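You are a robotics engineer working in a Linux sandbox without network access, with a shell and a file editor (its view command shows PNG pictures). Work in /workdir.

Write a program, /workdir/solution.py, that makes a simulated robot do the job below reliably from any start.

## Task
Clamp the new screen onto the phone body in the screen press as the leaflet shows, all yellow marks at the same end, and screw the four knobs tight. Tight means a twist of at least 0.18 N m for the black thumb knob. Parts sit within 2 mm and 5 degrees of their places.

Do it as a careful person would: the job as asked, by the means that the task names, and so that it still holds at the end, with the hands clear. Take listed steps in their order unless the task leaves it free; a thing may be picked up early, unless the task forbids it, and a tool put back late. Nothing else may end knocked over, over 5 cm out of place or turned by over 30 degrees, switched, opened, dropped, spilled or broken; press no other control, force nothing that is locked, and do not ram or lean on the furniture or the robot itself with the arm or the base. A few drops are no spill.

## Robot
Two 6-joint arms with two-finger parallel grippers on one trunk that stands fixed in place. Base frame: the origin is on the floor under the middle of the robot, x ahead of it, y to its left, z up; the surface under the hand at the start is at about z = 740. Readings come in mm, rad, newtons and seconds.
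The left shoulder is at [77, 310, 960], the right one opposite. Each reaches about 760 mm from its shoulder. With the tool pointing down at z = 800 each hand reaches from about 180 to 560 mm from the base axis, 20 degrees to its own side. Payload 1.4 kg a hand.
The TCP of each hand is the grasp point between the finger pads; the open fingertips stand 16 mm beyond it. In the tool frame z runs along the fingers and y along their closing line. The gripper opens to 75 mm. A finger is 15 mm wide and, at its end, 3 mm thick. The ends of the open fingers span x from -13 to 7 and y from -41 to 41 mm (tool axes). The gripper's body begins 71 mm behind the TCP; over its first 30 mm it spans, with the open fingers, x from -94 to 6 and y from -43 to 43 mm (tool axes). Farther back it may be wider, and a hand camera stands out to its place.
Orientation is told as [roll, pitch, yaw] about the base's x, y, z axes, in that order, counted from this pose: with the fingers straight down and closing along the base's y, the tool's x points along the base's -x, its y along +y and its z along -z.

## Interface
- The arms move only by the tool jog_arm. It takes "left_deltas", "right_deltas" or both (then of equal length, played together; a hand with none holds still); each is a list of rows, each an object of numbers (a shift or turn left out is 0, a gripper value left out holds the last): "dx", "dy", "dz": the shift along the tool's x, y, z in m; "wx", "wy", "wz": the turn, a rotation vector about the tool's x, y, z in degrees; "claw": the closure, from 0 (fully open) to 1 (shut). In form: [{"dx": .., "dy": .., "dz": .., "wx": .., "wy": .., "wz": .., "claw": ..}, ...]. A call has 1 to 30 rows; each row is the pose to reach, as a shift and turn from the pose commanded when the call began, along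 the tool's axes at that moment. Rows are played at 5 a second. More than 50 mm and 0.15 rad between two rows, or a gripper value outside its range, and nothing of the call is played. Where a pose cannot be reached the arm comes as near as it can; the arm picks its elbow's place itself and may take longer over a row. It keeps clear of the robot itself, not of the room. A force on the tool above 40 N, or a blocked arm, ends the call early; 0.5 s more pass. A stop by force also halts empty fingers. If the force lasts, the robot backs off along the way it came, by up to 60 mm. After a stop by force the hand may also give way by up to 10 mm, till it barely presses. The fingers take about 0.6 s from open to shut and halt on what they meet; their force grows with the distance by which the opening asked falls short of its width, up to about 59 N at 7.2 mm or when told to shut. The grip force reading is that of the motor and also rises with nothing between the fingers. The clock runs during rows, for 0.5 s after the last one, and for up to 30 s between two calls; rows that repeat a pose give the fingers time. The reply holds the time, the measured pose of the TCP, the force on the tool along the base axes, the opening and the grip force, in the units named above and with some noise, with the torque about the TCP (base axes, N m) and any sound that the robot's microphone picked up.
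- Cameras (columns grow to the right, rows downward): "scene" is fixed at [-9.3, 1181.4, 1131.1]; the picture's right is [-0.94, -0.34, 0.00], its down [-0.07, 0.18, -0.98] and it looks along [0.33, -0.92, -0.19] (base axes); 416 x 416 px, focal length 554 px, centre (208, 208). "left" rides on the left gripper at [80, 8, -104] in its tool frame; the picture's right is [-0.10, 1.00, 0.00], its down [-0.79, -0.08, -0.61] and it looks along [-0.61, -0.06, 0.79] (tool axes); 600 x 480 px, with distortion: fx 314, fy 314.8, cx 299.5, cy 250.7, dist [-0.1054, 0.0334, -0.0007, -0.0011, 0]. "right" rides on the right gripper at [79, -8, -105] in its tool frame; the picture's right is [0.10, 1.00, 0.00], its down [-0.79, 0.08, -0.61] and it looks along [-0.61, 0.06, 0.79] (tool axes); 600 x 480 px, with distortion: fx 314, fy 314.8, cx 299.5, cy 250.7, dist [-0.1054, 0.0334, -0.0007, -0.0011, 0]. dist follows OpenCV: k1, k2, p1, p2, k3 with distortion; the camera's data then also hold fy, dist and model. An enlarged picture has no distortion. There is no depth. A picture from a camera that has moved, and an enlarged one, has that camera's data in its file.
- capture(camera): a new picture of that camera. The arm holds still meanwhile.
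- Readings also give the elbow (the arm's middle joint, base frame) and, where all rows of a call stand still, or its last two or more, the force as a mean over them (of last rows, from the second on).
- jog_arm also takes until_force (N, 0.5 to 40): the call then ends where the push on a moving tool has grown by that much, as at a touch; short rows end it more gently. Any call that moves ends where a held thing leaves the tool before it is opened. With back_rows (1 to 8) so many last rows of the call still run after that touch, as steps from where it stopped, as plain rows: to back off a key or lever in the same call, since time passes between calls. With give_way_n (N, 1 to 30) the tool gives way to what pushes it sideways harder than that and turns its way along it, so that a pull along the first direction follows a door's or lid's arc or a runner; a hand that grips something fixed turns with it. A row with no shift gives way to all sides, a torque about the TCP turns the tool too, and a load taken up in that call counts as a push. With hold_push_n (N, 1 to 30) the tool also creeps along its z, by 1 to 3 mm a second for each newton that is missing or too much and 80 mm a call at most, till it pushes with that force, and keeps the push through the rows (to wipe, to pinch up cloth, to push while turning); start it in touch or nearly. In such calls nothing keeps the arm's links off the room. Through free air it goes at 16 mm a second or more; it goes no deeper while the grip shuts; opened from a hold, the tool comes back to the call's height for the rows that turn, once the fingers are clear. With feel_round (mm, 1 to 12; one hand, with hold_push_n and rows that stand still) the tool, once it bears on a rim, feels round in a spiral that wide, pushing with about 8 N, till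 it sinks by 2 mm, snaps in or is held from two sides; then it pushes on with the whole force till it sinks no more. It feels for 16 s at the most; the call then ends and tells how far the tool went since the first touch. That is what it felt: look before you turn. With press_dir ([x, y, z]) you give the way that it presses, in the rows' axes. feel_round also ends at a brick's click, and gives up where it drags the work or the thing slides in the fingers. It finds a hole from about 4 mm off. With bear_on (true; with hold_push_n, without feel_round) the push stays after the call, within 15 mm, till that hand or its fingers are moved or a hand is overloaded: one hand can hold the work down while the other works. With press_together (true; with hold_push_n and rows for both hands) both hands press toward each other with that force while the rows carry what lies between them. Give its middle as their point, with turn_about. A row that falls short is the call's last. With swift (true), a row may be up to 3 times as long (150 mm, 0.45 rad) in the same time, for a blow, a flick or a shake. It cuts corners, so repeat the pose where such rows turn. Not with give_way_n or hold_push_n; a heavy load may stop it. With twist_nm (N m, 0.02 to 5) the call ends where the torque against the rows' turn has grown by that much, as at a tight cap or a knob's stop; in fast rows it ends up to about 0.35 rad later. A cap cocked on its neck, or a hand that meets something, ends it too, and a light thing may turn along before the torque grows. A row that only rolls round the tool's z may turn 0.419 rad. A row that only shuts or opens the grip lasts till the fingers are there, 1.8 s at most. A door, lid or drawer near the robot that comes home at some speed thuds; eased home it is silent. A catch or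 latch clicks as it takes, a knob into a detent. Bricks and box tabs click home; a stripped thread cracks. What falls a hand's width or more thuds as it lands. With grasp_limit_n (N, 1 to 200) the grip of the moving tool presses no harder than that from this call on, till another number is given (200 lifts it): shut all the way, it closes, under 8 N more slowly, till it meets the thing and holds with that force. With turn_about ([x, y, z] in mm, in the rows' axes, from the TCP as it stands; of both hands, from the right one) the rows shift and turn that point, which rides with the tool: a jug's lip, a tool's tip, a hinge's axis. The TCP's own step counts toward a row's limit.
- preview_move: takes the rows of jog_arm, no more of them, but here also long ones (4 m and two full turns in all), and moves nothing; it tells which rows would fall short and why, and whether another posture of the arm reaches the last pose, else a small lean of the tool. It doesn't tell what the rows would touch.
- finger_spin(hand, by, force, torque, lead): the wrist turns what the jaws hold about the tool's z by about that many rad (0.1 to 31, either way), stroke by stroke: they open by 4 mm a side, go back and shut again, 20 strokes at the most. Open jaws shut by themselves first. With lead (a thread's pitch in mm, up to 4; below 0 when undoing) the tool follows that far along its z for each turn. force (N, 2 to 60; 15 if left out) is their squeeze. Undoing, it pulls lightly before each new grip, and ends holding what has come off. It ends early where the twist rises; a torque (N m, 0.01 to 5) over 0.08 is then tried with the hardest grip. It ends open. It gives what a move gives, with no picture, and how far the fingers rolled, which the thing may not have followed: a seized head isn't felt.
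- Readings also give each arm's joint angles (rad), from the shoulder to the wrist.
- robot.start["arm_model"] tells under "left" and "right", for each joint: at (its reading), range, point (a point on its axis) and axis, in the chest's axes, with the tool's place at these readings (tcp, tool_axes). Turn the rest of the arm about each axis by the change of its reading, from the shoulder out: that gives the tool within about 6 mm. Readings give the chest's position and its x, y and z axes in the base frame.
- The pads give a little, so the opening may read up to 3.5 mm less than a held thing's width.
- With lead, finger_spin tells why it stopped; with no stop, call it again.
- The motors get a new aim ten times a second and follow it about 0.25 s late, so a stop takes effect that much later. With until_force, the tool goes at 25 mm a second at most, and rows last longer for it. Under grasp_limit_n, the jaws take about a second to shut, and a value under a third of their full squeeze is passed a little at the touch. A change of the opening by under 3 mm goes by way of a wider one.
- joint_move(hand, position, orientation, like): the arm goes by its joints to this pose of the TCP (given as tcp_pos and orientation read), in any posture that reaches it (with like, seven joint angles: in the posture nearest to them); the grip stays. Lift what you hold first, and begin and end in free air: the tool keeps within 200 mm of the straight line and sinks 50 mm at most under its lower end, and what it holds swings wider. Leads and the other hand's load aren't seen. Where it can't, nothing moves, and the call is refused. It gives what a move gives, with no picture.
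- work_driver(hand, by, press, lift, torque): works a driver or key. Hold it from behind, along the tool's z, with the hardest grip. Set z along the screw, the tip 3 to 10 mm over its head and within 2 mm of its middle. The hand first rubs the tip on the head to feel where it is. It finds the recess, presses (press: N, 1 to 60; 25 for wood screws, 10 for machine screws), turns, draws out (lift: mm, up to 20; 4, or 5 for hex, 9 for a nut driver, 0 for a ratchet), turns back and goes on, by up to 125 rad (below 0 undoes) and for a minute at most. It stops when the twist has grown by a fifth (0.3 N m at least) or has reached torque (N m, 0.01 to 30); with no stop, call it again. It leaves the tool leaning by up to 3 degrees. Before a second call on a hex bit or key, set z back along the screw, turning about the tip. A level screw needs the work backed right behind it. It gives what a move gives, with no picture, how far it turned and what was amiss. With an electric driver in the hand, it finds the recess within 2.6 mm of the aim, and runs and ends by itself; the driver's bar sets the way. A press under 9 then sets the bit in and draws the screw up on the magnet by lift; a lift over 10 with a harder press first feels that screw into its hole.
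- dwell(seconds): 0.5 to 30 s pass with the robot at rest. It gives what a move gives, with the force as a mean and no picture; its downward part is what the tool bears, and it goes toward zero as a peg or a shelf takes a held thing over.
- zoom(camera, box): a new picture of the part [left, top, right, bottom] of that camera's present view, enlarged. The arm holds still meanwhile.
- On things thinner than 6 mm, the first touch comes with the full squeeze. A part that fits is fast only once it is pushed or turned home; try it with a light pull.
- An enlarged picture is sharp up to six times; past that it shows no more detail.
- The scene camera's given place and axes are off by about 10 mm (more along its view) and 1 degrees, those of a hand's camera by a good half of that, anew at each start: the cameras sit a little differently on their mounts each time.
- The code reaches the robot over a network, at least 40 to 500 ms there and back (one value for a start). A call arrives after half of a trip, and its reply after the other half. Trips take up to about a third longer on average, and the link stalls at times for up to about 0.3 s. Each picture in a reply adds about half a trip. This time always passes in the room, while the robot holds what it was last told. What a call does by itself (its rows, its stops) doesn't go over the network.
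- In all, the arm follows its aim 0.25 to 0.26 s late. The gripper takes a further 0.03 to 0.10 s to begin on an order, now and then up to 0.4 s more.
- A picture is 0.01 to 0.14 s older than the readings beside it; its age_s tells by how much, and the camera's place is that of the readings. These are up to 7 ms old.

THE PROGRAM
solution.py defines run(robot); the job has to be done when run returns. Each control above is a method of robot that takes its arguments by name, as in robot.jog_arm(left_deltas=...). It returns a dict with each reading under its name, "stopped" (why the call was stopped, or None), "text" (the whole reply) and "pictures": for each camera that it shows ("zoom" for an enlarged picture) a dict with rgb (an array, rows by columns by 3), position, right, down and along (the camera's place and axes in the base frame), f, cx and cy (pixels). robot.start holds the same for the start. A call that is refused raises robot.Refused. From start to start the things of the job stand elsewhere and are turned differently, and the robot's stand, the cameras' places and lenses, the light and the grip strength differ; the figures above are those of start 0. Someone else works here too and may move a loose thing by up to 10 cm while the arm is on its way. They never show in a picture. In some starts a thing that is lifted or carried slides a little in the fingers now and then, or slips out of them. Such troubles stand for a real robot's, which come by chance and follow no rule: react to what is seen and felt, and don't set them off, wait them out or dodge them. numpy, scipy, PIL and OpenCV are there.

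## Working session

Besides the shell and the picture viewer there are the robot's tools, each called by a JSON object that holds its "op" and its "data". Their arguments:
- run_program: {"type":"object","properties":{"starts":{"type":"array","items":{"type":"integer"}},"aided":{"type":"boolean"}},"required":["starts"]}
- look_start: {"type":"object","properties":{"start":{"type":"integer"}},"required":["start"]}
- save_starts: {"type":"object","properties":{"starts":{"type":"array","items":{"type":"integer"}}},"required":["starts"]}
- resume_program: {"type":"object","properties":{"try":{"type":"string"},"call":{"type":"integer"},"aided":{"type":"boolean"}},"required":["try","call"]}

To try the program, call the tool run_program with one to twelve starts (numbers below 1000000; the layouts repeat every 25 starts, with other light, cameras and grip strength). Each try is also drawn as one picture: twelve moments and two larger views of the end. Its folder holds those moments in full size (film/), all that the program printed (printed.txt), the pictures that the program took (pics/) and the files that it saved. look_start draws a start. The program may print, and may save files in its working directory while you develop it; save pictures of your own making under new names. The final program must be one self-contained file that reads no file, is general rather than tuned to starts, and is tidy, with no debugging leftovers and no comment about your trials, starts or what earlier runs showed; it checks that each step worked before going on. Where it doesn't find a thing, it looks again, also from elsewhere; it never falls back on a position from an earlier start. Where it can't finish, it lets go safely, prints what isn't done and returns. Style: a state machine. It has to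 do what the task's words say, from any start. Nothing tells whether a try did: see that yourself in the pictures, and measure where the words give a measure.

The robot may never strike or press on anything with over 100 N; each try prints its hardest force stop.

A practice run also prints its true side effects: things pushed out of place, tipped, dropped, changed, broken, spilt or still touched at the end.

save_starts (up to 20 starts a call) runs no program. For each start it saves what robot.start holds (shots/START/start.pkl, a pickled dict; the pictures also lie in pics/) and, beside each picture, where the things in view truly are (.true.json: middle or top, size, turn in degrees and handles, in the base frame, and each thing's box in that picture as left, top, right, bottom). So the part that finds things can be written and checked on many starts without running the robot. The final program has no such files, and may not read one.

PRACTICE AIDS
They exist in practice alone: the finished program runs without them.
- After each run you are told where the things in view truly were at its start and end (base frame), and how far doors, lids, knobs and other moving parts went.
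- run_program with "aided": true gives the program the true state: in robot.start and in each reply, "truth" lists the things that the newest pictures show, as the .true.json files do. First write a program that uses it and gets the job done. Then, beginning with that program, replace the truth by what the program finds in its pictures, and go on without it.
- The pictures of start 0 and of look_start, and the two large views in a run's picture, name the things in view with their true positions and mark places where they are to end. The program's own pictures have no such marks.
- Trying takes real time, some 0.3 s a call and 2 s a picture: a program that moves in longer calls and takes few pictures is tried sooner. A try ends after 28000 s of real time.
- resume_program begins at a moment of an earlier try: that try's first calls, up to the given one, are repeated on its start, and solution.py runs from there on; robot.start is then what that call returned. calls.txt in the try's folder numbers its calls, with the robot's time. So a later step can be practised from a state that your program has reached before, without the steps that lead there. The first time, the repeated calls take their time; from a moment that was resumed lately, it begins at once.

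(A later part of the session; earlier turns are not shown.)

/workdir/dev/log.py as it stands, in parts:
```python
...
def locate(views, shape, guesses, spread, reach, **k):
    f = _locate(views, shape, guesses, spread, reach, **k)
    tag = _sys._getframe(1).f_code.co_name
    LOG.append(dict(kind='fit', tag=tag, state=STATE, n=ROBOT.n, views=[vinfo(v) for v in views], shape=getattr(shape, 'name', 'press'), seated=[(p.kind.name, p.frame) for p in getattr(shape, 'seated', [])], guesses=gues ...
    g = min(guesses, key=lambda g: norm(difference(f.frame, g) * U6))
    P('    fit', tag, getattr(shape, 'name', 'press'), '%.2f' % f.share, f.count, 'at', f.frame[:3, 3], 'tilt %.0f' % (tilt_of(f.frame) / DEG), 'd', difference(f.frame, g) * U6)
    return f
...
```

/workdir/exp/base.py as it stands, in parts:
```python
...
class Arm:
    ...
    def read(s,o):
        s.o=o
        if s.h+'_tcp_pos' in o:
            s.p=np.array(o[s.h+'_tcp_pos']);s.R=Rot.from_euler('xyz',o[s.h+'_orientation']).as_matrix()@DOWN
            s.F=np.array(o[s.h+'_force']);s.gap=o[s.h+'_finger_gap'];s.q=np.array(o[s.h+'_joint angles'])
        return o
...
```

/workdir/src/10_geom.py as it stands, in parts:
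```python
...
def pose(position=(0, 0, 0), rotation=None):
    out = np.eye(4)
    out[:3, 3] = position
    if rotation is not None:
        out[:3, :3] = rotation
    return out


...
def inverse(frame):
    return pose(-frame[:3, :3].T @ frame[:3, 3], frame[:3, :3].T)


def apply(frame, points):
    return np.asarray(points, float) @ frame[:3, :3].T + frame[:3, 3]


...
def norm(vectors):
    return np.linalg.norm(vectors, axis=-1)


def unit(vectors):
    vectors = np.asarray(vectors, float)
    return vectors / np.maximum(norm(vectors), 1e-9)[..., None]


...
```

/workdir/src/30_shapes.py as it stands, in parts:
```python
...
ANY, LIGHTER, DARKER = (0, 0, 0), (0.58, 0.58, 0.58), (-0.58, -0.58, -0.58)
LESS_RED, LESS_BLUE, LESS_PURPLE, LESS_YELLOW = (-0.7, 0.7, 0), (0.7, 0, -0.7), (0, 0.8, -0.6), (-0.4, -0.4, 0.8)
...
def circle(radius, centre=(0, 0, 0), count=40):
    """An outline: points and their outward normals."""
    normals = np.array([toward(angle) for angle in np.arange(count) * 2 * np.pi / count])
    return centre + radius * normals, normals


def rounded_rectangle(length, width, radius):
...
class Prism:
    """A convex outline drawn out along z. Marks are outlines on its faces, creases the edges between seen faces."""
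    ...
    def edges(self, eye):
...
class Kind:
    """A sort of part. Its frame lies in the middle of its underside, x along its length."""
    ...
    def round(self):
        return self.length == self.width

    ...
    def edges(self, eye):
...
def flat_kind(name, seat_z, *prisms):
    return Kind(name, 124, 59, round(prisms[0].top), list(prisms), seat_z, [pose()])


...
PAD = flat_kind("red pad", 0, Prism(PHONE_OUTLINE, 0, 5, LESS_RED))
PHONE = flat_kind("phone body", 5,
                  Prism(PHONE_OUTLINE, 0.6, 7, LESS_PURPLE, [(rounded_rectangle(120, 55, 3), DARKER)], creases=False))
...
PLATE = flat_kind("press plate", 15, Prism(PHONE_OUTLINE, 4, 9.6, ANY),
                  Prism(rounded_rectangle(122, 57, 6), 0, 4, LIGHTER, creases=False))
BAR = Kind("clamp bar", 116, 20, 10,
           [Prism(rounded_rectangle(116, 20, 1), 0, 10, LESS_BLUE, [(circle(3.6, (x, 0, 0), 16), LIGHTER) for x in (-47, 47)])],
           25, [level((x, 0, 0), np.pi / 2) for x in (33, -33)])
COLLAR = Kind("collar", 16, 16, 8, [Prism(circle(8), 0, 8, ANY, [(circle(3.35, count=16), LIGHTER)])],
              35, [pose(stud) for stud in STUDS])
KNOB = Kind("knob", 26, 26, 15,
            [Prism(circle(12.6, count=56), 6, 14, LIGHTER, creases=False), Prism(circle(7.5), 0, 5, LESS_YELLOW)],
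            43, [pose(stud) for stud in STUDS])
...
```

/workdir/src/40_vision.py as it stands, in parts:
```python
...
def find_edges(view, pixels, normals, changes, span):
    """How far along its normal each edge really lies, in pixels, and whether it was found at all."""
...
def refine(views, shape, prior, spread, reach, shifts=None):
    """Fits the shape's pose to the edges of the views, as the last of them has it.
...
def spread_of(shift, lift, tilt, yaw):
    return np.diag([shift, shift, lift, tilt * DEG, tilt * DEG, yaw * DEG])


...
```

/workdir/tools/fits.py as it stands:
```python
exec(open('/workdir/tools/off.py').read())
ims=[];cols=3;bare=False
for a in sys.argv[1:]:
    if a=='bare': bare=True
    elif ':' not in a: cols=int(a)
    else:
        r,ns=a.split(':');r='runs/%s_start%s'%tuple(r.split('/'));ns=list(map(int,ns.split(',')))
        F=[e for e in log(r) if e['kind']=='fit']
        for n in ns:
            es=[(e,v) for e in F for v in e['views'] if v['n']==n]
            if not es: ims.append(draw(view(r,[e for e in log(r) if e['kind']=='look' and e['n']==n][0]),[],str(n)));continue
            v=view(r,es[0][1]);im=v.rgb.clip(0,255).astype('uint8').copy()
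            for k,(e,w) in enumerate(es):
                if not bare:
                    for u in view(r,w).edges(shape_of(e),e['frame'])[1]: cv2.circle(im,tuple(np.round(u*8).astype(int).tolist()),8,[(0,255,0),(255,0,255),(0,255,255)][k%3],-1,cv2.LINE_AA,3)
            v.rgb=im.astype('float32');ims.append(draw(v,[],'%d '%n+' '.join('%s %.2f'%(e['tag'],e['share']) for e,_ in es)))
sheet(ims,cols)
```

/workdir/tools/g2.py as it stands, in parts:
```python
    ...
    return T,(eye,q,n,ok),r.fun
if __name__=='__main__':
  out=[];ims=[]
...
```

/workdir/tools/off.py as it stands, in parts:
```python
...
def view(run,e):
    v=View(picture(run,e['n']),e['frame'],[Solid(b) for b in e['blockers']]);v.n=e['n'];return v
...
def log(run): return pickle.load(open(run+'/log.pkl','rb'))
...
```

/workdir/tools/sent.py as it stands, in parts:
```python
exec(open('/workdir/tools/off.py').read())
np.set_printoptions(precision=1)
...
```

```bash
cd /workdir && cat > tools/rel.py <<'E'
import re,sys,glob,numpy as np
np.set_printoptions(precision=1,suppress=True,linewidth=200)
D={}
for f in sorted(glob.glob('/workdir/runs/%s_start*/out.txt'%sys.argv[1])):
    s=f.split('start')[1].split('/')[0];kind=None;k=0
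    for l in open(f):
        m=re.match(r'\[(\d+) \d+\] (INSERT|START_KNOB) ([a-z ]+) \[',l)
        if m: kind=m[3];k=m[1]
        m=re.search(r'REL (\w+) \[([^]]*)\] axis \[([^]]*)\] grip \[([^]]*)\] true \(\[([^]]*)\]',l)
        if m and m[1] in('hover','touch_down'):
            e=np.array(m[2].split(),float)-np.array(m[5].split(','),float)
            if abs(e).max()<10: D.setdefault(kind,{}).setdefault((s,k),[]).append(e)
for kind,d in D.items():
    M=np.array([np.mean(v,0) for v in d.values()])
    print(kind,len(M),'mean',M.mean(0),'sd',M.std(0))
    if len(sys.argv)>2 and sys.argv[2] in kind: print('   ',' '.join('%s:%s%s'%(*k,np.mean(v,0)) for k,v in d.items()))
E
python3 tools/rel.py 018 screen; python3 tools/fits.py 018/9:153,156,158,169,171 018/10:167
```

```text
red pad 11 mean [ 0.   0.1 -0.6] sd [0.3 0.2 0.2]
phone body 13 mean [-0.3  0.1  0.2] sd [0.9 0.2 0.7]
screen 10 mean [ 3.1 -0.1 -1.3] sd [1.5 0.2 0.6]
    0:173[ 4.9 -0.4 -1.2] 1:142[ 0.6 -0.2 -0.4] 10:152[ 3.2  0.1 -0.8] 10:186[ 2.3 -0.1 -2.3] 11:149[ 1.3 -0.3 -0.9] 14:147[ 1.8 -0.  -1.2] 2:149[ 3.7 -0.1 -1. ] 3:155[ 3.6 -0.1 -2.1] 5:140[ 5.6  0.2 -1.3] 9:156[ 3.4  0.1 -2.2]
press plate 7 mean [-0.1  0.1  0.2] sd [0.4 0.1 0.5]
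clamp bar 18 mean [-0.2 -1.5 -0.5] sd [0.3 0.9 0.4]
collar 25 mean [-0.4  0.2  0.3] sd [0.5 0.4 0.6]
knob 20 mean [-0.8 -0.2  0.5] sd [1.2 0.4 0.9]
```

View /tmp/m.png

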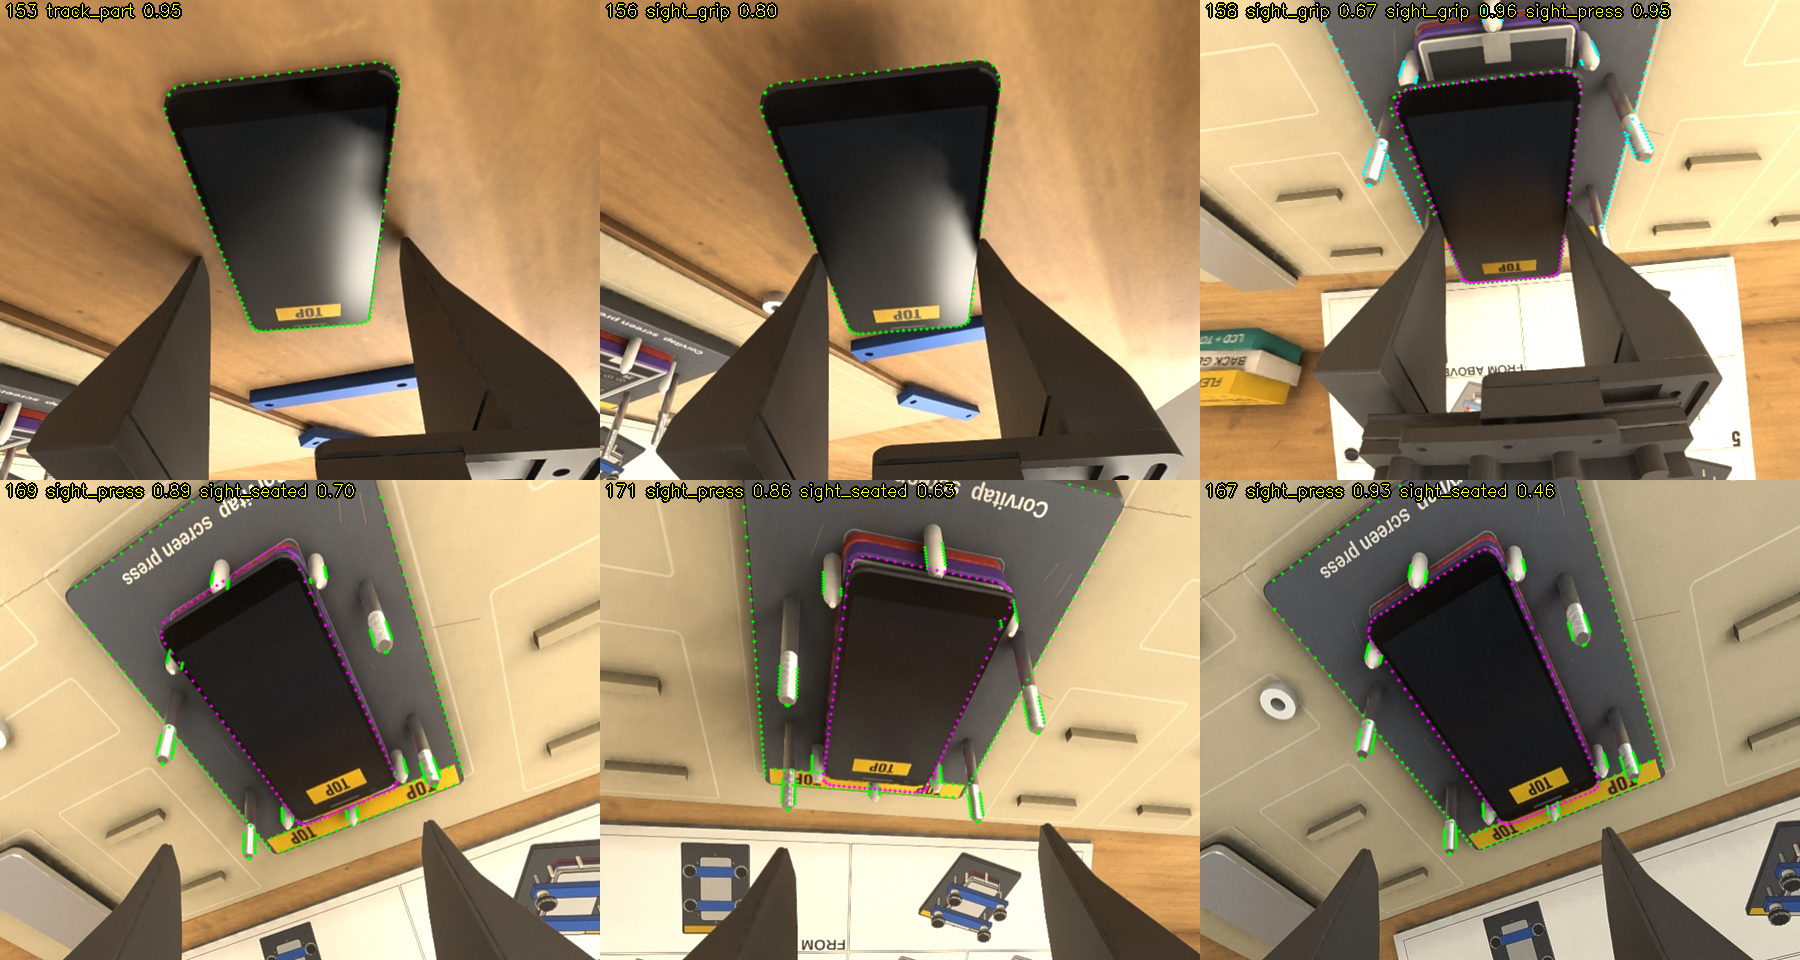

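```bash
cd /workdir && cat > /tmp/c1.py <<'E'
exec(open('/workdir/tools/off.py').read())
import re
np.set_printoptions(precision=2)
def cases(name):
    out=[]
    for r in sorted(glob.glob('runs/018_start*')):
        T={}
        for l in open(r+'/out.txt'):
            m=re.search(r'\[(\d+) \d+\] +REL hover \[([^]]*)\] axis .* true \(\[([^]]*)\]',l)
            if m: T[int(m[1])]=np.array(m[3].split(','),float)
        F=[e for e in log(r) if e['kind']=='fit' and e['n'] in T]
        k=0
        for n in T:
            g=[e for e in F if e['n']==n and e['shape']==name]; p=[e for e in F if e['n']==n and e['shape']=='press']
            if g and p and k<(2 if KINDS[name].flat else 3):
                P=p[0]['frame']; rel=apply(inverse(P),g[-1]['frame'][:3,3]); seat=min(KINDS[name].seats,key=lambda s:norm(s[:2,3]-rel[:2]))
                if abs(rel-seat[:3,3]-T[n]).max()<10:
                    out.append((view(r,g[-1]['views'][0]),pose(apply(P,seat[:3,3]+T[n]),g[-1]['frame'][:3,:3]),P));k+=1
    return out
def test(C,kind,label):
    E=[];S=[]
    for v,f,P in C:
        fit=locate([v],kind,[f],spread_of(5,5,4,3),4); fit=refine([v],kind,fit.frame,spread_of(10,10,4,3),1)
        d=fit.frame[:3,3]-f[:3,3]
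        E.append(np.r_[P[:3,:3].T@d,d@unit(f[:3,3]-v.eye)]);
        pts,px,nm,ch=v.edges(kind,fit.frame);g,fo=find_edges(v,px,nm,ch,3.);S.append((fit.share,np.mean(np.minimum(abs(g[fo]),1))))
    print(label,'share',np.mean(S,0).round(3).tolist(),'err',np.median(E,0),'sd',np.std(E,0))
if __name__=='__main__':
    C=cases('screen');print(len(C))
    for L,W,R,b,t in ((124,59,6,0,3),(124,59,6,.7,2.3),(123,58,6,0,3),(123.4,58.4,6,.5,2.5),(123,58,7,.5,2.5),(124,58,6,.5,2.5),(122,58,6,.5,2.5),(122.5,57.5,6,0,3),(122,57,6,0,3),(123,58,6,0,2),(123,58,6,1,3)):
        test(C,flat_kind('s',12,Prism(rounded_rectangle(L,W,R),b,t,LIGHTER,creases=False)),(L,W,R,b,t))
    C=cases('clamp bar');print(len(C))
    for L,W,R,b,t,h in ((116,20,1,0,10,3.6),(116,20,1,.5,9.5,3.6),(116,19.6,1,0,10,3.6),(115.6,19.6,1,.3,9.8,3.6),(115.6,19.6,1,.3,9.8,3.4),(115.6,19.6,2,.3,9.8,3.5),(115,19.6,1,.3,9.8,3.5)):
        test(C,Kind("clamp bar",116,20,10,[Prism(rounded_rectangle(L,W,R),b,t,LESS_BLUE,[(circle(h,(x,0,10-t),16),LIGHTER) for x in (-47,47)])],25,BAR.seats),(L,W,R,b,t,h))
    for k in (PAD,PHONE,PLATE,COLLAR,KNOB): test(cases(k.name),k,k.name)
E
python3 /tmp/c1.py; python3 -c "
import json
for t in json.load(open('/workdir/shots/0/pics/000_scene.true.json')) if 1 else 0: print(t)" 2>&1 | grep -i "screen\|phone\|plate" | cut -c1-200
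```

```text
18
(124, 59, 6, 0, 3) share [0.796, 0.305] err [ 3.25 -0.18 -0.86  3.39] sd [1.89 0.38 0.63 1.82]
(124, 59, 6, 0.7, 2.3) share [0.832, 0.274] err [ 2.18 -0.07 -0.23  2.08] sd [1.97 0.38 0.59 1.86]
(123, 58, 6, 0, 3) share [0.804, 0.314] err [ 1.15  0.07 -0.12  1.11] sd [1.91 0.38 0.41 1.76]
(123.4, 58.4, 6, 0.5, 2.5) share [0.827, 0.272] err [ 1.11 -0.01  0.03  0.96] sd [1.36 0.33 0.44 1.24]
(123, 58, 7, 0.5, 2.5) share [0.819, 0.297] err [ 0.64 -0.01  0.32  0.4 ] sd [1.23 0.38 0.45 1.16]
(124, 58, 6, 0.5, 2.5) share [0.826, 0.321] err [ 0.66 -0.06  0.28  0.46] sd [1.74 0.34 0.42 1.57]
(122, 58, 6, 0.5, 2.5) share [0.834, 0.285] err [ 0.59 -0.04  0.41  0.28] sd [1.29 0.35 0.43 1.21]
(122.5, 57.5, 6, 0, 3) share [0.806, 0.319] err [0.42 0.04 0.27 0.36] sd [1.1  0.39 0.45 1.02]
(122, 57, 6, 0, 3) share [0.803, 0.319] err [-0.35  0.12  0.78 -0.52] sd [1.27 0.38 0.46 1.15]
(123, 58, 6, 0, 2) share [0.837, 0.308] err [ 1.02 -0.1   0.91  0.53] sd [1.48 0.38 0.48 1.41]
(123, 58, 6, 1, 3) share [0.83, 0.299] err [ 0.38  0.01 -0.09  0.35] sd [1.27 0.35 0.46 1.22]
21
(116, 20, 1, 0, 10, 3.6) share [0.934, 0.324] err [-0.17 -1.68 -0.76  1.91] sd [0.32 0.79 0.41 0.59]
(116, 20, 1, 0.5, 9.5, 3.6) share [0.971, 0.294] err [-0.13 -0.58 -0.1   0.56] sd [0.3  0.52 0.34 0.46]
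(116, 19.6, 1, 0, 10, 3.6) share [0.884, 0.333] err [-0.1  -0.47  0.12  0.54] sd [0.31 0.86 0.29 0.82]
(115.6, 19.6, 1, 0.3, 9.8, 3.6) share [0.955, 0.329] err [-0.12  0.19  0.38 -0.41] sd [0.28 0.5  0.32 0.49]
(115.6, 19.6, 1, 0.3, 9.8, 3.4) share [0.967, 0.307] err [-0.12  0.15  0.48 -0.28] sd [0.29 0.49 0.29 0.48]
(115.6, 19.6, 2, 0.3, 9.8, 3.5) share [0.907, 0.336] err [-0.14  0.45  0.55 -0.54] sd [0.3  0.48 0.27 0.46]
(115, 19.6, 1, 0.3, 9.8, 3.5) share [0.958, 0.315] err [-0.08  0.62  0.65 -0.85] sd [0.29 0.49 0.31 0.5 ]
red pad share [0.723, 0.337] err [-0.74  0.04 -0.3  -0.5 ] sd [1.32 0.29 0.31 1.2 ]
phone body share [0.784, 0.327] err [-0.39  0.02  0.31 -0.54] sd [0.44 0.28 0.26 0.43]
press plate share [0.793, 0.258] err [-0.32  0.03  0.16 -0.42] sd [0.43 0.26 0.49 0.48]
collar share [0.92, 0.286] err [-1.09  0.55  0.75 -1.41] sd [0.52 0.36 0.65 0.75]
knob share [0.891, 0.669] err [-0.34 -0.1   0.27 -0.43] sd [0.97 0.49 0.75 1.22]
```

```bash
cd /workdir && cat > /tmp/c2.py <<'E'
__name__='x';exec(open('/tmp/c1.py').read())
C=cases('screen')
for L,W,R,b,t in ((123,58,6,.7,2.6),(122.5,58,6,.8,2.6),(122,58,6,1,2.6),(122,58,5,1,2.6),(122,57.6,6,.6,2.8),(122.6,58.2,5.6,1.2,2.4),(123,58.4,6,1.4,2.2),(122.4,57.8,5.5,.8,2.7),(121.5,57.8,5.5,.8,2.7)):
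    test(C,flat_kind('s',12,Prism(rounded_rectangle(L,W,R),b,t,LIGHTER,creases=False)),(L,W,R,b,t))
C=cases('clamp bar')
for L,W,R,b,t,h in ((115.7,19.8,1,.6,9.7,3.4),(115.7,19.7,.7,.5,9.8,3.4),(115.8,19.8,.7,.7,9.7,3.3),(115.6,19.8,.5,.7,9.7,3.4)):
    test(C,Kind("clamp bar",116,20,10,[Prism(rounded_rectangle(L,W,R),b,t,LESS_BLUE,[(circle(h,(x,0,0),16),LIGHTER) for x in (-47,47)])],25,BAR.seats),(L,W,R,b,t,h))
C=cases('collar')
for R,b,t,h in ((8,0,8,3.35),(8.1,0,8,3.35),(8.15,.3,7.9,3.35),(8.15,.3,7.9,3.3)):
    test(C,Kind("collar",16,16,8,[Prism(circle(R),b,t,ANY,[(circle(h,count=16),LIGHTER)])],35,COLLAR.seats),(R,b,t,h))
E
python3 /tmp/c2.py
```

```text
(123, 58, 6, 0.7, 2.6) share [0.831, 0.306] err [ 0.77 -0.03  0.26  0.45] sd [1.32 0.35 0.45 1.2 ]
(122.5, 58, 6, 0.8, 2.6) share [0.82, 0.313] err [ 0.58 -0.04  0.3   0.31] sd [1.28 0.36 0.49 1.21]
(122, 58, 6, 1, 2.6) share [0.838, 0.277] err [ 1.2  -0.    0.33  0.99] sd [1.22 0.33 0.43 1.16]
(122, 58, 5, 1, 2.6) share [0.838, 0.274] err [1.31 0.07 0.3  1.14] sd [1.35 0.38 0.48 1.27]
(122, 57.6, 6, 0.6, 2.8) share [0.831, 0.295] err [ 0.04  0.04  0.35 -0.19] sd [1.33 0.36 0.42 1.21]
(122.6, 58.2, 5.6, 1.2, 2.4) share [0.842, 0.246] err [1.83 0.05 0.34 1.57] sd [1.34 0.39 0.48 1.29]
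(123, 58.4, 6, 1.4, 2.2) share [0.862, 0.228] err [ 1.97 -0.    0.39  1.75] sd [1.11 0.37 0.48 1.12]
(122.4, 57.8, 5.5, 0.8, 2.7) share [0.832, 0.308] err [0.49 0.03 0.44 0.18] sd [1.21 0.35 0.48 1.12]
(121.5, 57.8, 5.5, 0.8, 2.7) share [0.815, 0.311] err [1.01 0.04 0.5  0.68] sd [1.18 0.33 0.49 1.13]
(115.7, 19.8, 1, 0.6, 9.7, 3.4) share [0.963, 0.276] err [-0.07  0.27  0.48 -0.47] sd [0.3  0.54 0.25 0.52]
(115.7, 19.7, 0.7, 0.5, 9.8, 3.4) share [0.965, 0.277] err [-0.1   0.2   0.33 -0.19] sd [0.31 0.47 0.29 0.45]
(115.8, 19.8, 0.7, 0.7, 9.7, 3.3) share [0.949, 0.291] err [-0.11  0.17  0.31 -0.24] sd [0.31 0.49 0.28 0.47]
(115.6, 19.8, 0.5, 0.7, 9.7, 3.4) share [0.94, 0.305] err [-0.11  0.19  0.29 -0.26] sd [0.31 0.49 0.29 0.47]
(8, 0, 8, 3.35) share [0.92, 0.286] err [-1.09  0.55  0.75 -1.41] sd [0.52 0.36 0.65 0.75]
(8.1, 0, 8, 3.35) share [0.913, 0.356] err [-0.34  0.26  0.32 -0.57] sd [0.51 0.38 0.61 0.73]
(8.15, 0.3, 7.9, 3.35) share [0.922, 0.588] err [-2.77  1.12  1.84 -3.57] sd [0.79 0.41 0.64 0.91]
(8.15, 0.3, 7.9, 3.3) share [0.92, 0.614] err [-2.74  1.12  1.87 -3.67] sd [0.82 0.41 0.61 0.91]
```

```bash
cd /workdir && awk -F'[][ ]' '$2>=280 && $2<=354' runs/018_start11/out.txt | grep "REL\|grasp\|INSERT\|lower\|fit measure\|track" | sed "s/, 'base'.*//" | cut -c1-200 | head -24; echo; awk -F'[][ ]' '$2>=600 && $2<=704' runs/018_start11/out.txt | grep "REL\|grasp\|INSERT\|lower\|fit measure\|track" | sed "s/, 'base'.*//" | cut -c1-200 | head -24
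```

```text
[280 559]     fit track_part clamp bar 0.92 156 at [437.  304.1 747.4] tilt 0 d [ 1.9 -1.   1.2 -0.  -0.3  0.3]
[283 564]     fit track_part clamp bar 0.95 137 at [437.2 304.5 746.8] tilt 0 d [ 0.2  0.3  1.  -0.1  0.1 -0. ]
[286 568] INSERT clamp bar [437.2 304.5 751.8]
[289 576]    REL hover [ 4.   2.4 66.6] axis [-1.8 -0.6] grip [ 0.4 -0.5  1.2] true ([4.0, 6.0, 67.0], -90.0, 2
[291 579]    REL hover [ 6.8 -0.4 68.2] axis [-2.3  0.2] grip [ 0.4 -0.5  1.2] true ([7.0, 3.0, 69.0], -90.0, 3
[298 595]    REL touch_down [-0.8 -0.6 50.2] axis [0.2 0.1] grip [ 0.4 -0.5  1.2] true ([-1.0, 2.0, 51.0], -90.0, 0
[303 605]    REL touch_down [-0.   0.5 50.6] axis [-0.1 -0.4] grip [ 0.4 -0.5  1.2] true ([0.0, 3.0, 51.0], -90.0, 1
[307 612]    REL touch_down [-0.4 -2.2 50.5] axis [0.1 0.4] grip [ 0.4 -0.5  1.2] true ([0.0, 1.0, 51.0], -90.0, 0
[311 619]    REL touch_down [-0.8 -0.2 50.4] axis [ 0.2 -0.2] grip [ 0.4 -0.5  1.2] true ([-1.0, 3.0, 51.0], -90.0, 0
[315 626]    REL touch_down [ 0.3  2.7 51.7] axis [-0.3 -1.2] grip [ 0.4 -0.5  1.2] true ([0.0, 6.0, 52.0], -90.0, 2
[327 654]    REL touch_down [-1.  -3.9 49.9] axis [0.5 0.7] grip [ 0.4 -0.5  1.2] true ([-1.0, -1.0, 50.0], -90.0, 1
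[334 669]    REL touch_down [ 0.6  0.4 50.8] axis [-0.3 -0.6] grip [ 0.4 -0.5  1.2] true ([1.0, 3.0, 51.0], -90.0, 1
[339 679]    REL touch_down [-1.1  0.5 50.8] axis [ 0.2 -0.7] grip [ 0.4 -0.5  1.2] true ([-1.0, 3.0, 51.0], -90.0, 1
[348 699]    REL touch_down [ 1.1 -1.8 49.9] axis [-0.3 -0. ] grip [ 0.4 -0.5  1.2] true ([1.0, 1.0, 50.0], -90.0, 1
[353 708]    REL touch_down [-1.5 -1.3 50.3] axis [ 0.4 -0.2] grip [ 0.4 -0.5  1.2] true ([-1.0, 2.0, 51.0], -90.0, 0
[354 711] SETBACK INSERT the clamp bar does not go in

[600 1212] INSERT collar [329.  170.1 743.8]
[603 1217]    REL hover [ 0.4 -2.  67.5] axis [-0.7 -0. ] grip [ 0.8 -0.3 -0.4] true ([1.0, -2.0, 67.0], -35.0, 1
[606 1220]    REL hover [ 5.4 -1.6 68.6] axis [-1.9 -0.2] grip [ 0.8 -0.3 -0.4] true ([6.0, -2.0, 68.0], -35.0, 2
[610 1226]    REL touch_down [-1.   0.6 46.5] axis [ 0.6 -0.8] grip [ 0.8 -0.3 -0.4] true ([-1.0, 0.0, 46.0], -35.0, 2
[611 1229]     lower tip [582.3 180.7 793.2] lag [-1. 39.  5. -9.  1. -0.] F [ 1.9 -0.3  4.9] gap 13.6
[613 1229]    REL insert [ 0.5  0.2 33.6] axis [ 0.1 -0.9] grip [ 0.7 -0.3 -0.4] true ([1.0, 0.0, 34.0], -35.0, 1
[623 1247]     fit measure collar 1.00 165 at [ 402.6 -159.   747. ] tilt 1 d [ 0.  -1.3  7.  -0.5  1.1  3.7]
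[623 1247]   grasp left yaw -60 lean 30 gap 42 cost 1.7 seat [ 33. -47.]
[626 1256]     fit track_part collar 0.99 83 at [ 398.8 -158.8  753.7] tilt 0 d [-3.9  0.2  6.7 -0.5  0.  -0.1]
[630 1264]     fit track_part collar 0.99 83 at [ 398.2 -157.7  752.7] tilt 0 d [-0.6  1.1 -2.4  0.1  0.1 -0.1]
[635 1273]     fit track_part collar 0.96 81 at [ 398.7 -158.9  752.7] tilt 1 d [ 0.5 -1.2  1.6 -0.3 -0.1 -0. ]
[638 1277] INSERT collar [ 398.7 -158.9  756.7]
[641 1282]    REL hover [ 2.3 -3.  67. ] axis [-1.8  0.5] grip [-1.4 -0.4 -0.7] true ([2.0, -3.0, 67.0], -75.0, 2
[643 1282]    REL hover [ 2.4 -3.  67. ] axis [-1.8  0.4] grip [-1.4 -0.3 -0.7] true ([2.0, -3.0, 67.0], -75.0, 2
[649 1294]    REL touch_down [-0.1 -0.3 52.4] axis [-0.5 -0.4] grip [-1.4 -0.4 -0.7] true ([0.0, 0.0, 52.0], -75.0, 1
[655 1304]    REL touch_down [-2.9  1.1 50.8] axis [ 0.3 -0.6] grip [-1.4 -0.3 -0.7] true ([-2.0, 1.0, 50.0], -75.0, 1
[662 1316]    REL touch_down [ 1.5 -1.8 50.7] axis [-0.5  0.2] grip [-1.4 -0.3 -0.7] true ([2.0, -2.0, 51.0], -75.0, 1
[668 1326]    REL touch_down [-0.2 -0.7 50.2] axis [-0.1 -0.1] grip [-1.4 -0.3 -0.7] true ([0.0, -1.0, 50.0], -76.0, 1
[673 1333]    REL touch_down [-2.5  0.7 50.7] axis [ 0.4 -0.4] grip [-1.4 -0.3 -0.7] true ([-2.0, 0.0, 50.0], -76.0, 1
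[680 1346]    REL touch_down [ 3.8 -1.4 50.8] axis [-1.   0.1] grip [-1.4 -0.4 -0.7] true ([4.0, -2.0, 51.0], -76.0, 2
[685 1353]    REL touch_down [-1.1  0.8 49.7] axis [ 0.1 -0.4] grip [-1.4 -0.3 -0.7] true ([0.0, 0.0, 50.0], -76.0, 1
[690 1360]    REL touch_down [-1.4  0.3 48.1] axis [ 0.2 -0.2] grip [-1.4 -0.3 -0.7] true ([-1.0, 0.0, 48.0], -76.0, 1
[696 1370]    REL touch_down [ 1.8  0.3 50.8] axis [-0.6 -0.3] grip [-1.4 -0.3 -0.7] true ([2.0, 0.0, 51.0], -76.0, 1
[703 1382]    REL touch_down [ 0.2 -2.3 50.6] axis [-0.   0.5] grip [-1.4 -0.4 -0.7] true ([1.0, -3.0, 50.0], -77.0, 1
```

```bash
cd /workdir && cat > tools/t.sh <<'E'
#!/bin/bash
# t.sh 018/0 a b [grep pattern] [width]
r=${1%/*}; s=${1#*/}
awk -F'[][ ]' -v a=$2 -v b=$3 '$2>=a && $2<=b' /workdir/runs/${r}_start$s/out.txt | grep -v "  loose" | grep -E "${4:-.}" | sed "s/, 'base'.*//; s/  */ /g; s/\[ /[/g; s/^\[\([0-9]*\) [0-9]*\]/\1/" | cut -c1-${5:-170}
E
chmod +x tools/t.sh; tools/t.sh 018/0 408 430; echo;  tools/t.sh 018/0 735 755;  echo; tools/t.sh 018/2 293 313
```

```text
408 TEXT ['stops so far: 1, the hardest at 40 N']
409 TEXT ['stops so far: 1, the hardest at 40 N']
409 swing tip [324.2 37. 739.6] lag [6. 42. -7. -2. -8. 2.] F [-3.8 -5.5 4.5] gap 14.3
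410 TEXT ['stops so far: 1, the hardest at 40 N']
410 set_gap tip [326.5 40.9 741. ] lag [2. -0. 6. 7. -7. -2.] F [-0.7 -0.5 0.5] gap 30.2
411 TEXT ['stops so far: 1, the hardest at 40 N']
411 MEASURE collar [325.2 37.2 743.9]
412 TEXT ['stops so far: 1, the hardest at 40 N']
413 TEXT ['stops so far: 1, the hardest at 40 N']
415 TEXT ['stops so far: 1, the hardest at 40 N']
416 fit measure collar 1.00 159 at [323.5 36.8 742.5] tilt 0 d [-1.7 -0.3 2.6 -0.1 -0.4 2.8]
416 PICK collar [323.5 36.8 746.5]
416 grasp left yaw -45 lean 27 gap 42 cost -0.4 seat [33. -47.]
417 TEXT ['stops so far: 1, the hardest at 40 N']
418 fit track_part collar 1.00 83 at [322.8 36.4 742.7] tilt 0 d [-0.7 -0.5 0.1 0. 0. -0.3]
419 TEXT ['stops so far: 1, the hardest at 40 N']
420 TEXT ['stops so far: 1, the hardest at 40 N']
421 TEXT ['stops so far: 1, the hardest at 40 N']
422 TEXT ['stops so far: 1, the hardest at 40 N']
422 swing tip [323.4 34.2 740.3] lag [-2. 46. -10. 1. 3. -1.] F [-3.9 4.5 10.9] gap 41.6
423 fit track_part collar 0.99 82 at [321.9 37.2 741.1] tilt 0 d [-0.9 0.8 -1.8 0.1 0.2 0.2]
424 TEXT ['stops so far: 1, the hardest at 40 N']
424 swing tip [332.6 26. 762.4] lag [-2. -20. -6. -8. -1. -3.] F [1.5 -1.3 -2.2] gap 41.7
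425 TEXT ['stops so far: 1, the hardest at 40 N']
425 swing tip [323.6 33.9 740.1] lag [-1. 49. -3. -8. 2. -2.] F [-5.5 4.7 10.6] gap 41.6
426 fit track_part collar 0.99 82 at [321.8 37.2 740.7] tilt 0 d [-0.1 0. -1.9 0.1 0.2 0.4]
427 TEXT ['stops so far: 1, the hardest at 40 N']
427 swing tip [332.6 26.3 761.7] lag [-2. -21. 1. -17. -2. -3.] F [1.5 -1.4 -2.1] gap 41.7
428 TEXT ['stops so far: 1, the hardest at 40 N']
428 swing tip [324.3 34.3 740.1] lag [-4. 51. -2. -7. 2. -2.] F [-4.3 3.7 11.5] gap 41.6
429 fit track_part collar 1.00 83 at [322.3 37.7 740.8] tilt 1 d [0.5 0.5 -1.9 0. 0. 0.4]
430 TEXT ['stops so far: 1, the hardest at 40 N']
430 swing tip [332.7 26.3 761. ] lag [-2. -23. 1. -15. -2. -3.] F [1.4 -1.3 -2.7] gap 41.7
430 SETBACK PICK the fingers do not get down beside the collar
430 RECOVER collar [322.3 37.6 744.8]

735 TEXT ['stops so far: 1, the hardest at 40 N']
735 set_gap tip [326.2 9.6 741.1] lag [5. 4. 1. -26. 16. 6.] F [-0.7 -0.9 2. ] gap 39.6
736 TEXT ['stops so far: 1, the hardest at 40 N']
736 MEASURE knob [327.1 17.6 750.4]
737 TEXT ['stops so far: 1, the hardest at 40 N']
738 TEXT ['stops so far: 1, the hardest at 40 N']
740 TEXT ['stops so far: 1, the hardest at 40 N']
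741 fit measure knob 0.82 105 at [324.8 15.6 742.7] tilt 2 d [-2.2 -2. 2.3 -0. 2.4 -5.4]
741 PICK knob [325.3 15.6 752.7]
741 grasp left yaw -45 lean 30 gap 52 cost -0.3 seat [33. -47.]
742 TEXT ['stops so far: 1, the hardest at 40 N']
743 fit track_part knob 0.89 70 at [324.7 15. 743.3] tilt 0 d [-0.5 -0.5 0.7 0.1 -0.2 -0.1]
744 TEXT ['stops so far: 1, the hardest at 40 N']
745 TEXT ['stops so far: 1, the hardest at 40 N']
746 TEXT ['stops so far: 1, the hardest at 40 N']
747 TEXT ['stops so far: 1, the hardest at 40 N']
747 swing tip [326.4 12.8 740.8] lag [-4. 46. -5. -3. 3. 1.] F [-4.1 3.5 8.5] gap 52.1
748 fit track_part knob 0.94 78 at [324. 15.9 741.5] tilt 1 d [-0.8 0.9 -2. -0.8 -0.3 0.2]
749 TEXT ['stops so far: 1, the hardest at 40 N']
749 swing tip [336.8 2.5 768.3] lag [-4. -21. -0. -11. -1. -0.] F [1. -0.5 -1.8] gap 52.2
750 TEXT ['stops so far: 1, the hardest at 40 N']
750 swing tip [326.4 12.5 740.5] lag [-3. 48. 1. -10. 3. 1.] F [-6.1 5.5 11.2] gap 52.1
751 fit track_part knob 0.94 78 at [323.7 15.9 741.5] tilt 1 d [-0.2 0. -1.8 0.1 -0.2 0.2]
752 TEXT ['stops so far: 1, the hardest at 40 N']
752 swing tip [336.6 2.9 767.3] lag [-3. -24. 3. -17. -3. -1.] F [1.4 -1.2 -2.5] gap 52.2
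753 TEXT ['stops so far: 1, the hardest at 40 N']
753 swing tip [326.6 12.5 740.4] lag [-3. 49. 1. -8. 1. 2.] F [-2.3 2. 10.2] gap 52.1
754 fit track_part knob 0.93 77 at [324. 16. 741.5] tilt 1 d [0.3 0.1 -1.6 -0.1 0.2 0.2]
755 TEXT ['stops so far: 1, the hardest at 40 N']
755 swing tip [336.9 2.3 768.2] lag [-2. -22. 4. -16. -2. -1.] F [2.4 -2. -2.1] gap 52.2
755 SETBACK PICK the fingers do not get down beside the knob
755 RECOVER knob [323.9 16.1 751.5]

293 set_gap tip [355.5 11. 739.9] lag [3. 1. 3. -23. 16. 5.] F [-1.9 -2.6 2.5] gap 30.5
294 MEASURE collar [356.1 17.5 743.1]
299 fit measure collar 0.98 160 at [352.9 14.7 742.4] tilt 0 d [-3.2 -2.9 3.3 -0. 0.1 0.3]
299 PICK collar [352.9 14.7 746.4]
299 grasp left yaw -45 lean 21 gap 42 cost -0.5 seat [33. 47.]
301 fit track_part collar 1.00 83 at [352.1 13.8 742.4] tilt 0 d [-0.8 -0.8 0. -0.4 0. -0. ]
303 swing tip [352.1 12.5 741. ] lag [-1. 47. -5. 4. -2. 1.] F [-3.8 4.4 7.6] gap 42.0
304 fit track_part collar 0.98 81 at [350.6 14.6 741.1] tilt 0 d [-1.5 0.7 -2.3 0.1 0.3 -0.2]
305 swing tip [359.9 5.3 760.8] lag [-2. -27. -2. 1. -3. 1.] F [1.6 -1.4 -2.2] gap 42.0
308 swing tip [351.9 12.6 740.8] lag [-1. 46. 4. -3. 2. -2.] F [-4.8 4.6 9. ] gap 42.0
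309 fit track_part collar 0.99 82 at [350.7 14.7 741.2] tilt 0 d [0.2 0.1 -2. 0.3 0.1 -0.2]
310 swing tip [359.2 6. 759.5] lag [-1. -30. 5. -5. -0. -1.] F [2.9 -2.3 -1.9] gap 42.0
311 swing tip [351.8 13.2 740.7] lag [-2. 49. 5. -6. 1. -1.] F [-3.9 4.9 9.5] gap 42.0
312 fit track_part collar 1.00 83 at [351.1 15.1 741. ] tilt 0 d [0.4 0.4 -2. -0.1 -0.1 -0.3]
313 swing tip [358.6 6.6 758.8] lag [-1. -31. 6. -8. 0. -1.] F [3.4 -1.5 -1.8] gap 42.0
313 SETBACK PICK the fingers do not get down beside the collar
313 RECOVER collar [351.1 15.1 745. ]
```

```bash
cd /workdir && sed -i 's/grep -v "  loose"/grep -v "  loose\\|stops so far"/' tools/t.sh; tools/t.sh 018/17 128 151; tools/t.sh 018/17 232 250; python3 tools/fits.py 018/17:133,135,137,235,240,249
```

```text
132 fit measure screen 0.86 173 at [608. -87.6 751.7] tilt 1 d [-0. 4.2 0.7 -1. -0.3 -1. ]
132 PICK screen [608. -87.6 753.2]
132 grasp right yaw -1 lean 33 gap 75.0 cost 0.3 seat None
134 fit track_part screen 0.96 96 at [610.1 -88.2 753.4] tilt 1 d [2.1 -0.6 1.7 -0. 0.6 0.3]
136 swing tip [610.8 -88.2 747.2] lag [3. 32. -11. 1. -2. 2.] F [-3.3 -1.8 3.1] gap 75.1
137 fit track_part screen 0.46 46 at [617.9 -87.3 750.9] tilt 2 d [7.8 0.8 1.2 -0.7 -2.9 -1.8]
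137 SETBACK PICK the screen is no longer where it was
137 RECOVER screen [610.1 -88.2 751.2]
142 CHOOSE screen [610.1 -88.2 751.2]
142 MEASURE screen [610.1 -88.2 751.2]
146 fit measure screen 0.86 173 at [607.9 -87.8 751.7] tilt 1 d [-2.2 0.4 1.9 -0.9 -0.3 -0.3]
146 PICK screen [607.9 -87.8 753.2]
146 grasp right yaw -1 lean 33 gap 75.0 cost 0.3 seat None
148 fit track_part screen 0.96 96 at [610.2 -87.9 753.2] tilt 1 d [2.3 -0.1 1.5 -0. 0.6 0.3]
150 swing tip [609.9 -88. 747.5] lag [3. 32. -11. -4. -0. -1.] F [-3.6 -2.4 2.6] gap 75.1
151 fit track_part screen 0.41 41 at [620.7 -88.3 752.2] tilt 0 d [10.5 -0.4 2.2 0.4 -0.8 -0.2]
151 SETBACK PICK the screen is no longer where it was
151 RECOVER screen [610.2 -87.9 751.5]
232 fit track_part screen 0.94 94 at [610.2 -88.5 753.4] tilt 1 d [2. -2.8 2.3 2.8 1. 0.7]
234 swing tip [608.4 -89.6 747.6] lag [2. 36. -1. -6. -0. -1.] F [-4.5 -2.5 3.2] gap 75.1
235 fit track_part screen 0.64 64 at [613.7 -88.8 752.7] tilt 2 d [3.5 -0.3 2.5 -0.8 -2.4 -1.3]
236 swing tip [614. -86.7 764.2] lag [1. -35. 1. -7. 1. -1.] F [3.2 1. -1.8] gap 75.1
238 swing tip [614.2 -89.1 747.7] lag [1. 34. -1. 0. -1. 1.] F [-0.7 -0.7 3.3] gap 74.8
239 fit track_part screen 0.61 61 at [617. -87. 750.8] tilt 3 d [3.4 1.7 0.5 -0.7 -0.8 -0.7]
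240 set_gap tip [615.1 -89.4 748.6] lag [2. -1. 6. -1. -3. 2.] F [3.7 1.7 0. ] gap 57.8
241 STOP stopped in row 9 (right hand): the held thing left the tool; the commanded pose is now the measured one
241 TEXT ['stopped in row 9 (right hand): the held thing left the tool; the commanded pose is now the measured one']
242 SETBACK PICK the right arm stopped: stopped in row 9 (right hand): the held thing left the tool; the commanded pose is now the measured one
242 RECOVER screen [617. -87. 752.3]
243 set_gap tip [612.8 -91. 782.3] lag [0. 0. 0. 0. 0. 0.] F [0.3 0.5 0.1] gap 67.0
249 CHOOSE screen [616.1 -91. 787.2]
249 MEASURE screen [616.1 -91. 787.2]Traceback (most recent call last):
  File "/workdir/tools/fits.py", line 11, in <module>
    if not es: ims.append(draw(view(r,[e for e in log(r) if e['kind']=='look' and e['n']==n][0]),[],str(n)));continue
                                      ~~~~~~~~~~~~~~~~~~~~~~~~~~~~~~~~~~~~~~~~~~~~~~~~~~~~~~^^^
IndexError: list index out of range
```

```bash
cd /workdir && python3 tools/fits.py 018/17:134,137,235; tools/t.sh 018/17 250 287 "fit|grasp|swing"; grep -i "screen" runs/018_start17/printed.txt | head -5; for s in 0 1 2 3 5 7 9 10 11 14; do tools/t.sh 018/$s 120 200 "track_part screen" | head -2 | cut -d' ' -f5,7- | tr '\n' ' '; echo; done
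```

```text
253 fit measure screen 0.29 57 at [597.6 -105.3 778.9] tilt 8 d [-18.5 -14.3 -6.8 -7.4 2.3 -1. ]
261 fit measure screen 0.85 171 at [608.3 -96.4 751.9] tilt 1 d [0.5 1.7 0.9 -1.3 -0.2 0.2]
261 grasp right yaw -7 lean 33 gap 75.0 cost 0.4 seat None
263 fit track_part screen 0.96 96 at [610.4 -97.9 753.1] tilt 1 d [2.1 -1.5 1.3 -0. 0.6 0.3]
265 swing tip [609.7 -97.3 747.1] lag [3. 32. -1. -6. -1. 1.] F [-0.5 -1. 3.9] gap 74.8
266 fit track_part screen 0.42 42 at [617.1 -98.3 752. ] tilt 2 d [6.6 -0.4 2.4 2. -0.7 -0.1]
275 fit measure screen 0.84 168 at [608.4 -96.8 752.5] tilt 1 d [-2.1 1.1 3. -1.1 0.2 0.1]
275 grasp right yaw -7 lean 33 gap 75.0 cost 0.4 seat None
277 fit track_part screen 0.96 96 at [608. -96.7 753.4] tilt 0 d [-0.4 0. 0.9 -0.1 0.1 -0.1]
279 swing tip [607.2 -97.4 750.4] lag [3. 28. 6. -10. 1. -1.] F [-2. -0.8 1.4] gap 74.8
280 fit track_part screen 0.62 62 at [611.8 -98. 754.3] tilt 2 d [3.8 -1.2 0.9 -1.3 -1.8 -1.2]
281 swing tip [611.5 -96.1 762.9] lag [3. -35. 5. -8. 2. -1.] F [4.6 2.1 -1.4] gap 74.8
283 swing tip [611. -98.3 748.5] lag [2. 22. 4. -6. 0. 3.] F [-4.5 -2.9 1.9] gap 74.8
284 fit track_part screen 0.64 64 at [609.4 -97.9 754.4] tilt 3 d [-2.3 0. 0.1 -0.6 -0.3 -0.4]
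287 fit sight_grip screen 0.58 50 at [606.6 -99.9 786.6] tilt 1 d [-0.5 0.3 -1. -0.2 1.1 0.6]
287 fit sight_grip screen 0.84 73 at [606. -99.9 786. ] tilt 1 d [-1.1 0.3 -1.6 -0.1 2.1 0.5]
[137 288] SETBACK PICK the screen is no longer where it was
[151 320] SETBACK PICK the screen is no longer where it was
[165 351] SETBACK PICK the screen is no longer where it was
[179 383] SETBACK PICK the screen is no longer where it was
[193 415] SETBACK PICK the screen is no longer where it was
0.87 at [598.2 -27. 756.4] tilt 1 d [6.6 -1.4 2.8 -0.3 0.4 0.2] 0.72 at [596.1 -26.9 755.9] tilt 1 d [-2.2 0.1 -0.5 0.1 -1.1 -0.1] 
0.85 at [594.7 -39.7 759.2] tilt 0 d [2.1 0.7 6.5 -0.3 -0.1 0.4] 0.68 at [594. -39.5 757.1] tilt 0 d [-0.7 0.2 -2.1 0.1 -0.2 -0.1] 
0.80 at [613.8 -10. 756.7] tilt 1 d [2.5 1.9 3.9 -0.1 -1.1 0.9] 0.92 at [612.5 -9.6 755.3] tilt 0 d [-1.3 0.4 -1.3 -0.3 1.2 -0.4] 
0.93 at [607. -42.8 751.7] tilt 1 d [3. 0.5 1. -0.4 0.6 0.1] 0.75 at [609.1 -42.5 750.7] tilt 1 d [2.1 0.3 1.8 -0.1 0.1 -0.2] 
0.88 at [598.2 14.3 757.2] tilt 1 d [4. 0.6 0.9 -0.3 -0.4 0.1] 0.87 at [594.9 14.4 755.3] tilt 0 d [-3.3 0.2 -1.9 -0. 0.4 -0.1] 
0.83 at [605.3 -48.1 753.3] tilt 0 d [0.4 -0.7 0.1 -0.4 0.1 0.1] 0.87 at [605.9 -48.3 752.5] tilt 0 d [0.6 -0.3 -0.7 0. 0. 0. ] 
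0.73 at [600.3 -54.3 752.3] tilt 2 d [3.3 -2.7 1.7 -1.3 -1.1 -1.2] 0.76 at [597.5 -53.1 749.8] tilt 1 d [-2.8 1.2 0.2 0.5 1.4 0.6] 
0.92 at [601.3 -45.2 758.1] tilt 0 d [6.5 1.9 7.6 -0.5 0. 0.1] 0.95 at [600.1 -44.6 756.2] tilt 0 d [-1.2 0.6 -1.9 0.2 0.3 -0.1] 
0.91 at [606.9 1.5 757.3] tilt 1 d [1.3 -0.4 5.6 -0.5 -0.1 0.3] 0.85 at [611. 1.6 756.5] tilt 1 d [4.1 0.1 2. -0.1 0.4 -0.3] 
0.71 at [607.4 13.6 758.4] tilt 2 d [4.3 -0.5 2.4 -1.2 -2.1 -0.6] 0.73 at [601.2 13.7 756.8] tilt 1 d [-6.2 0.1 -1.6 0.2 1.1 0.2] 
```

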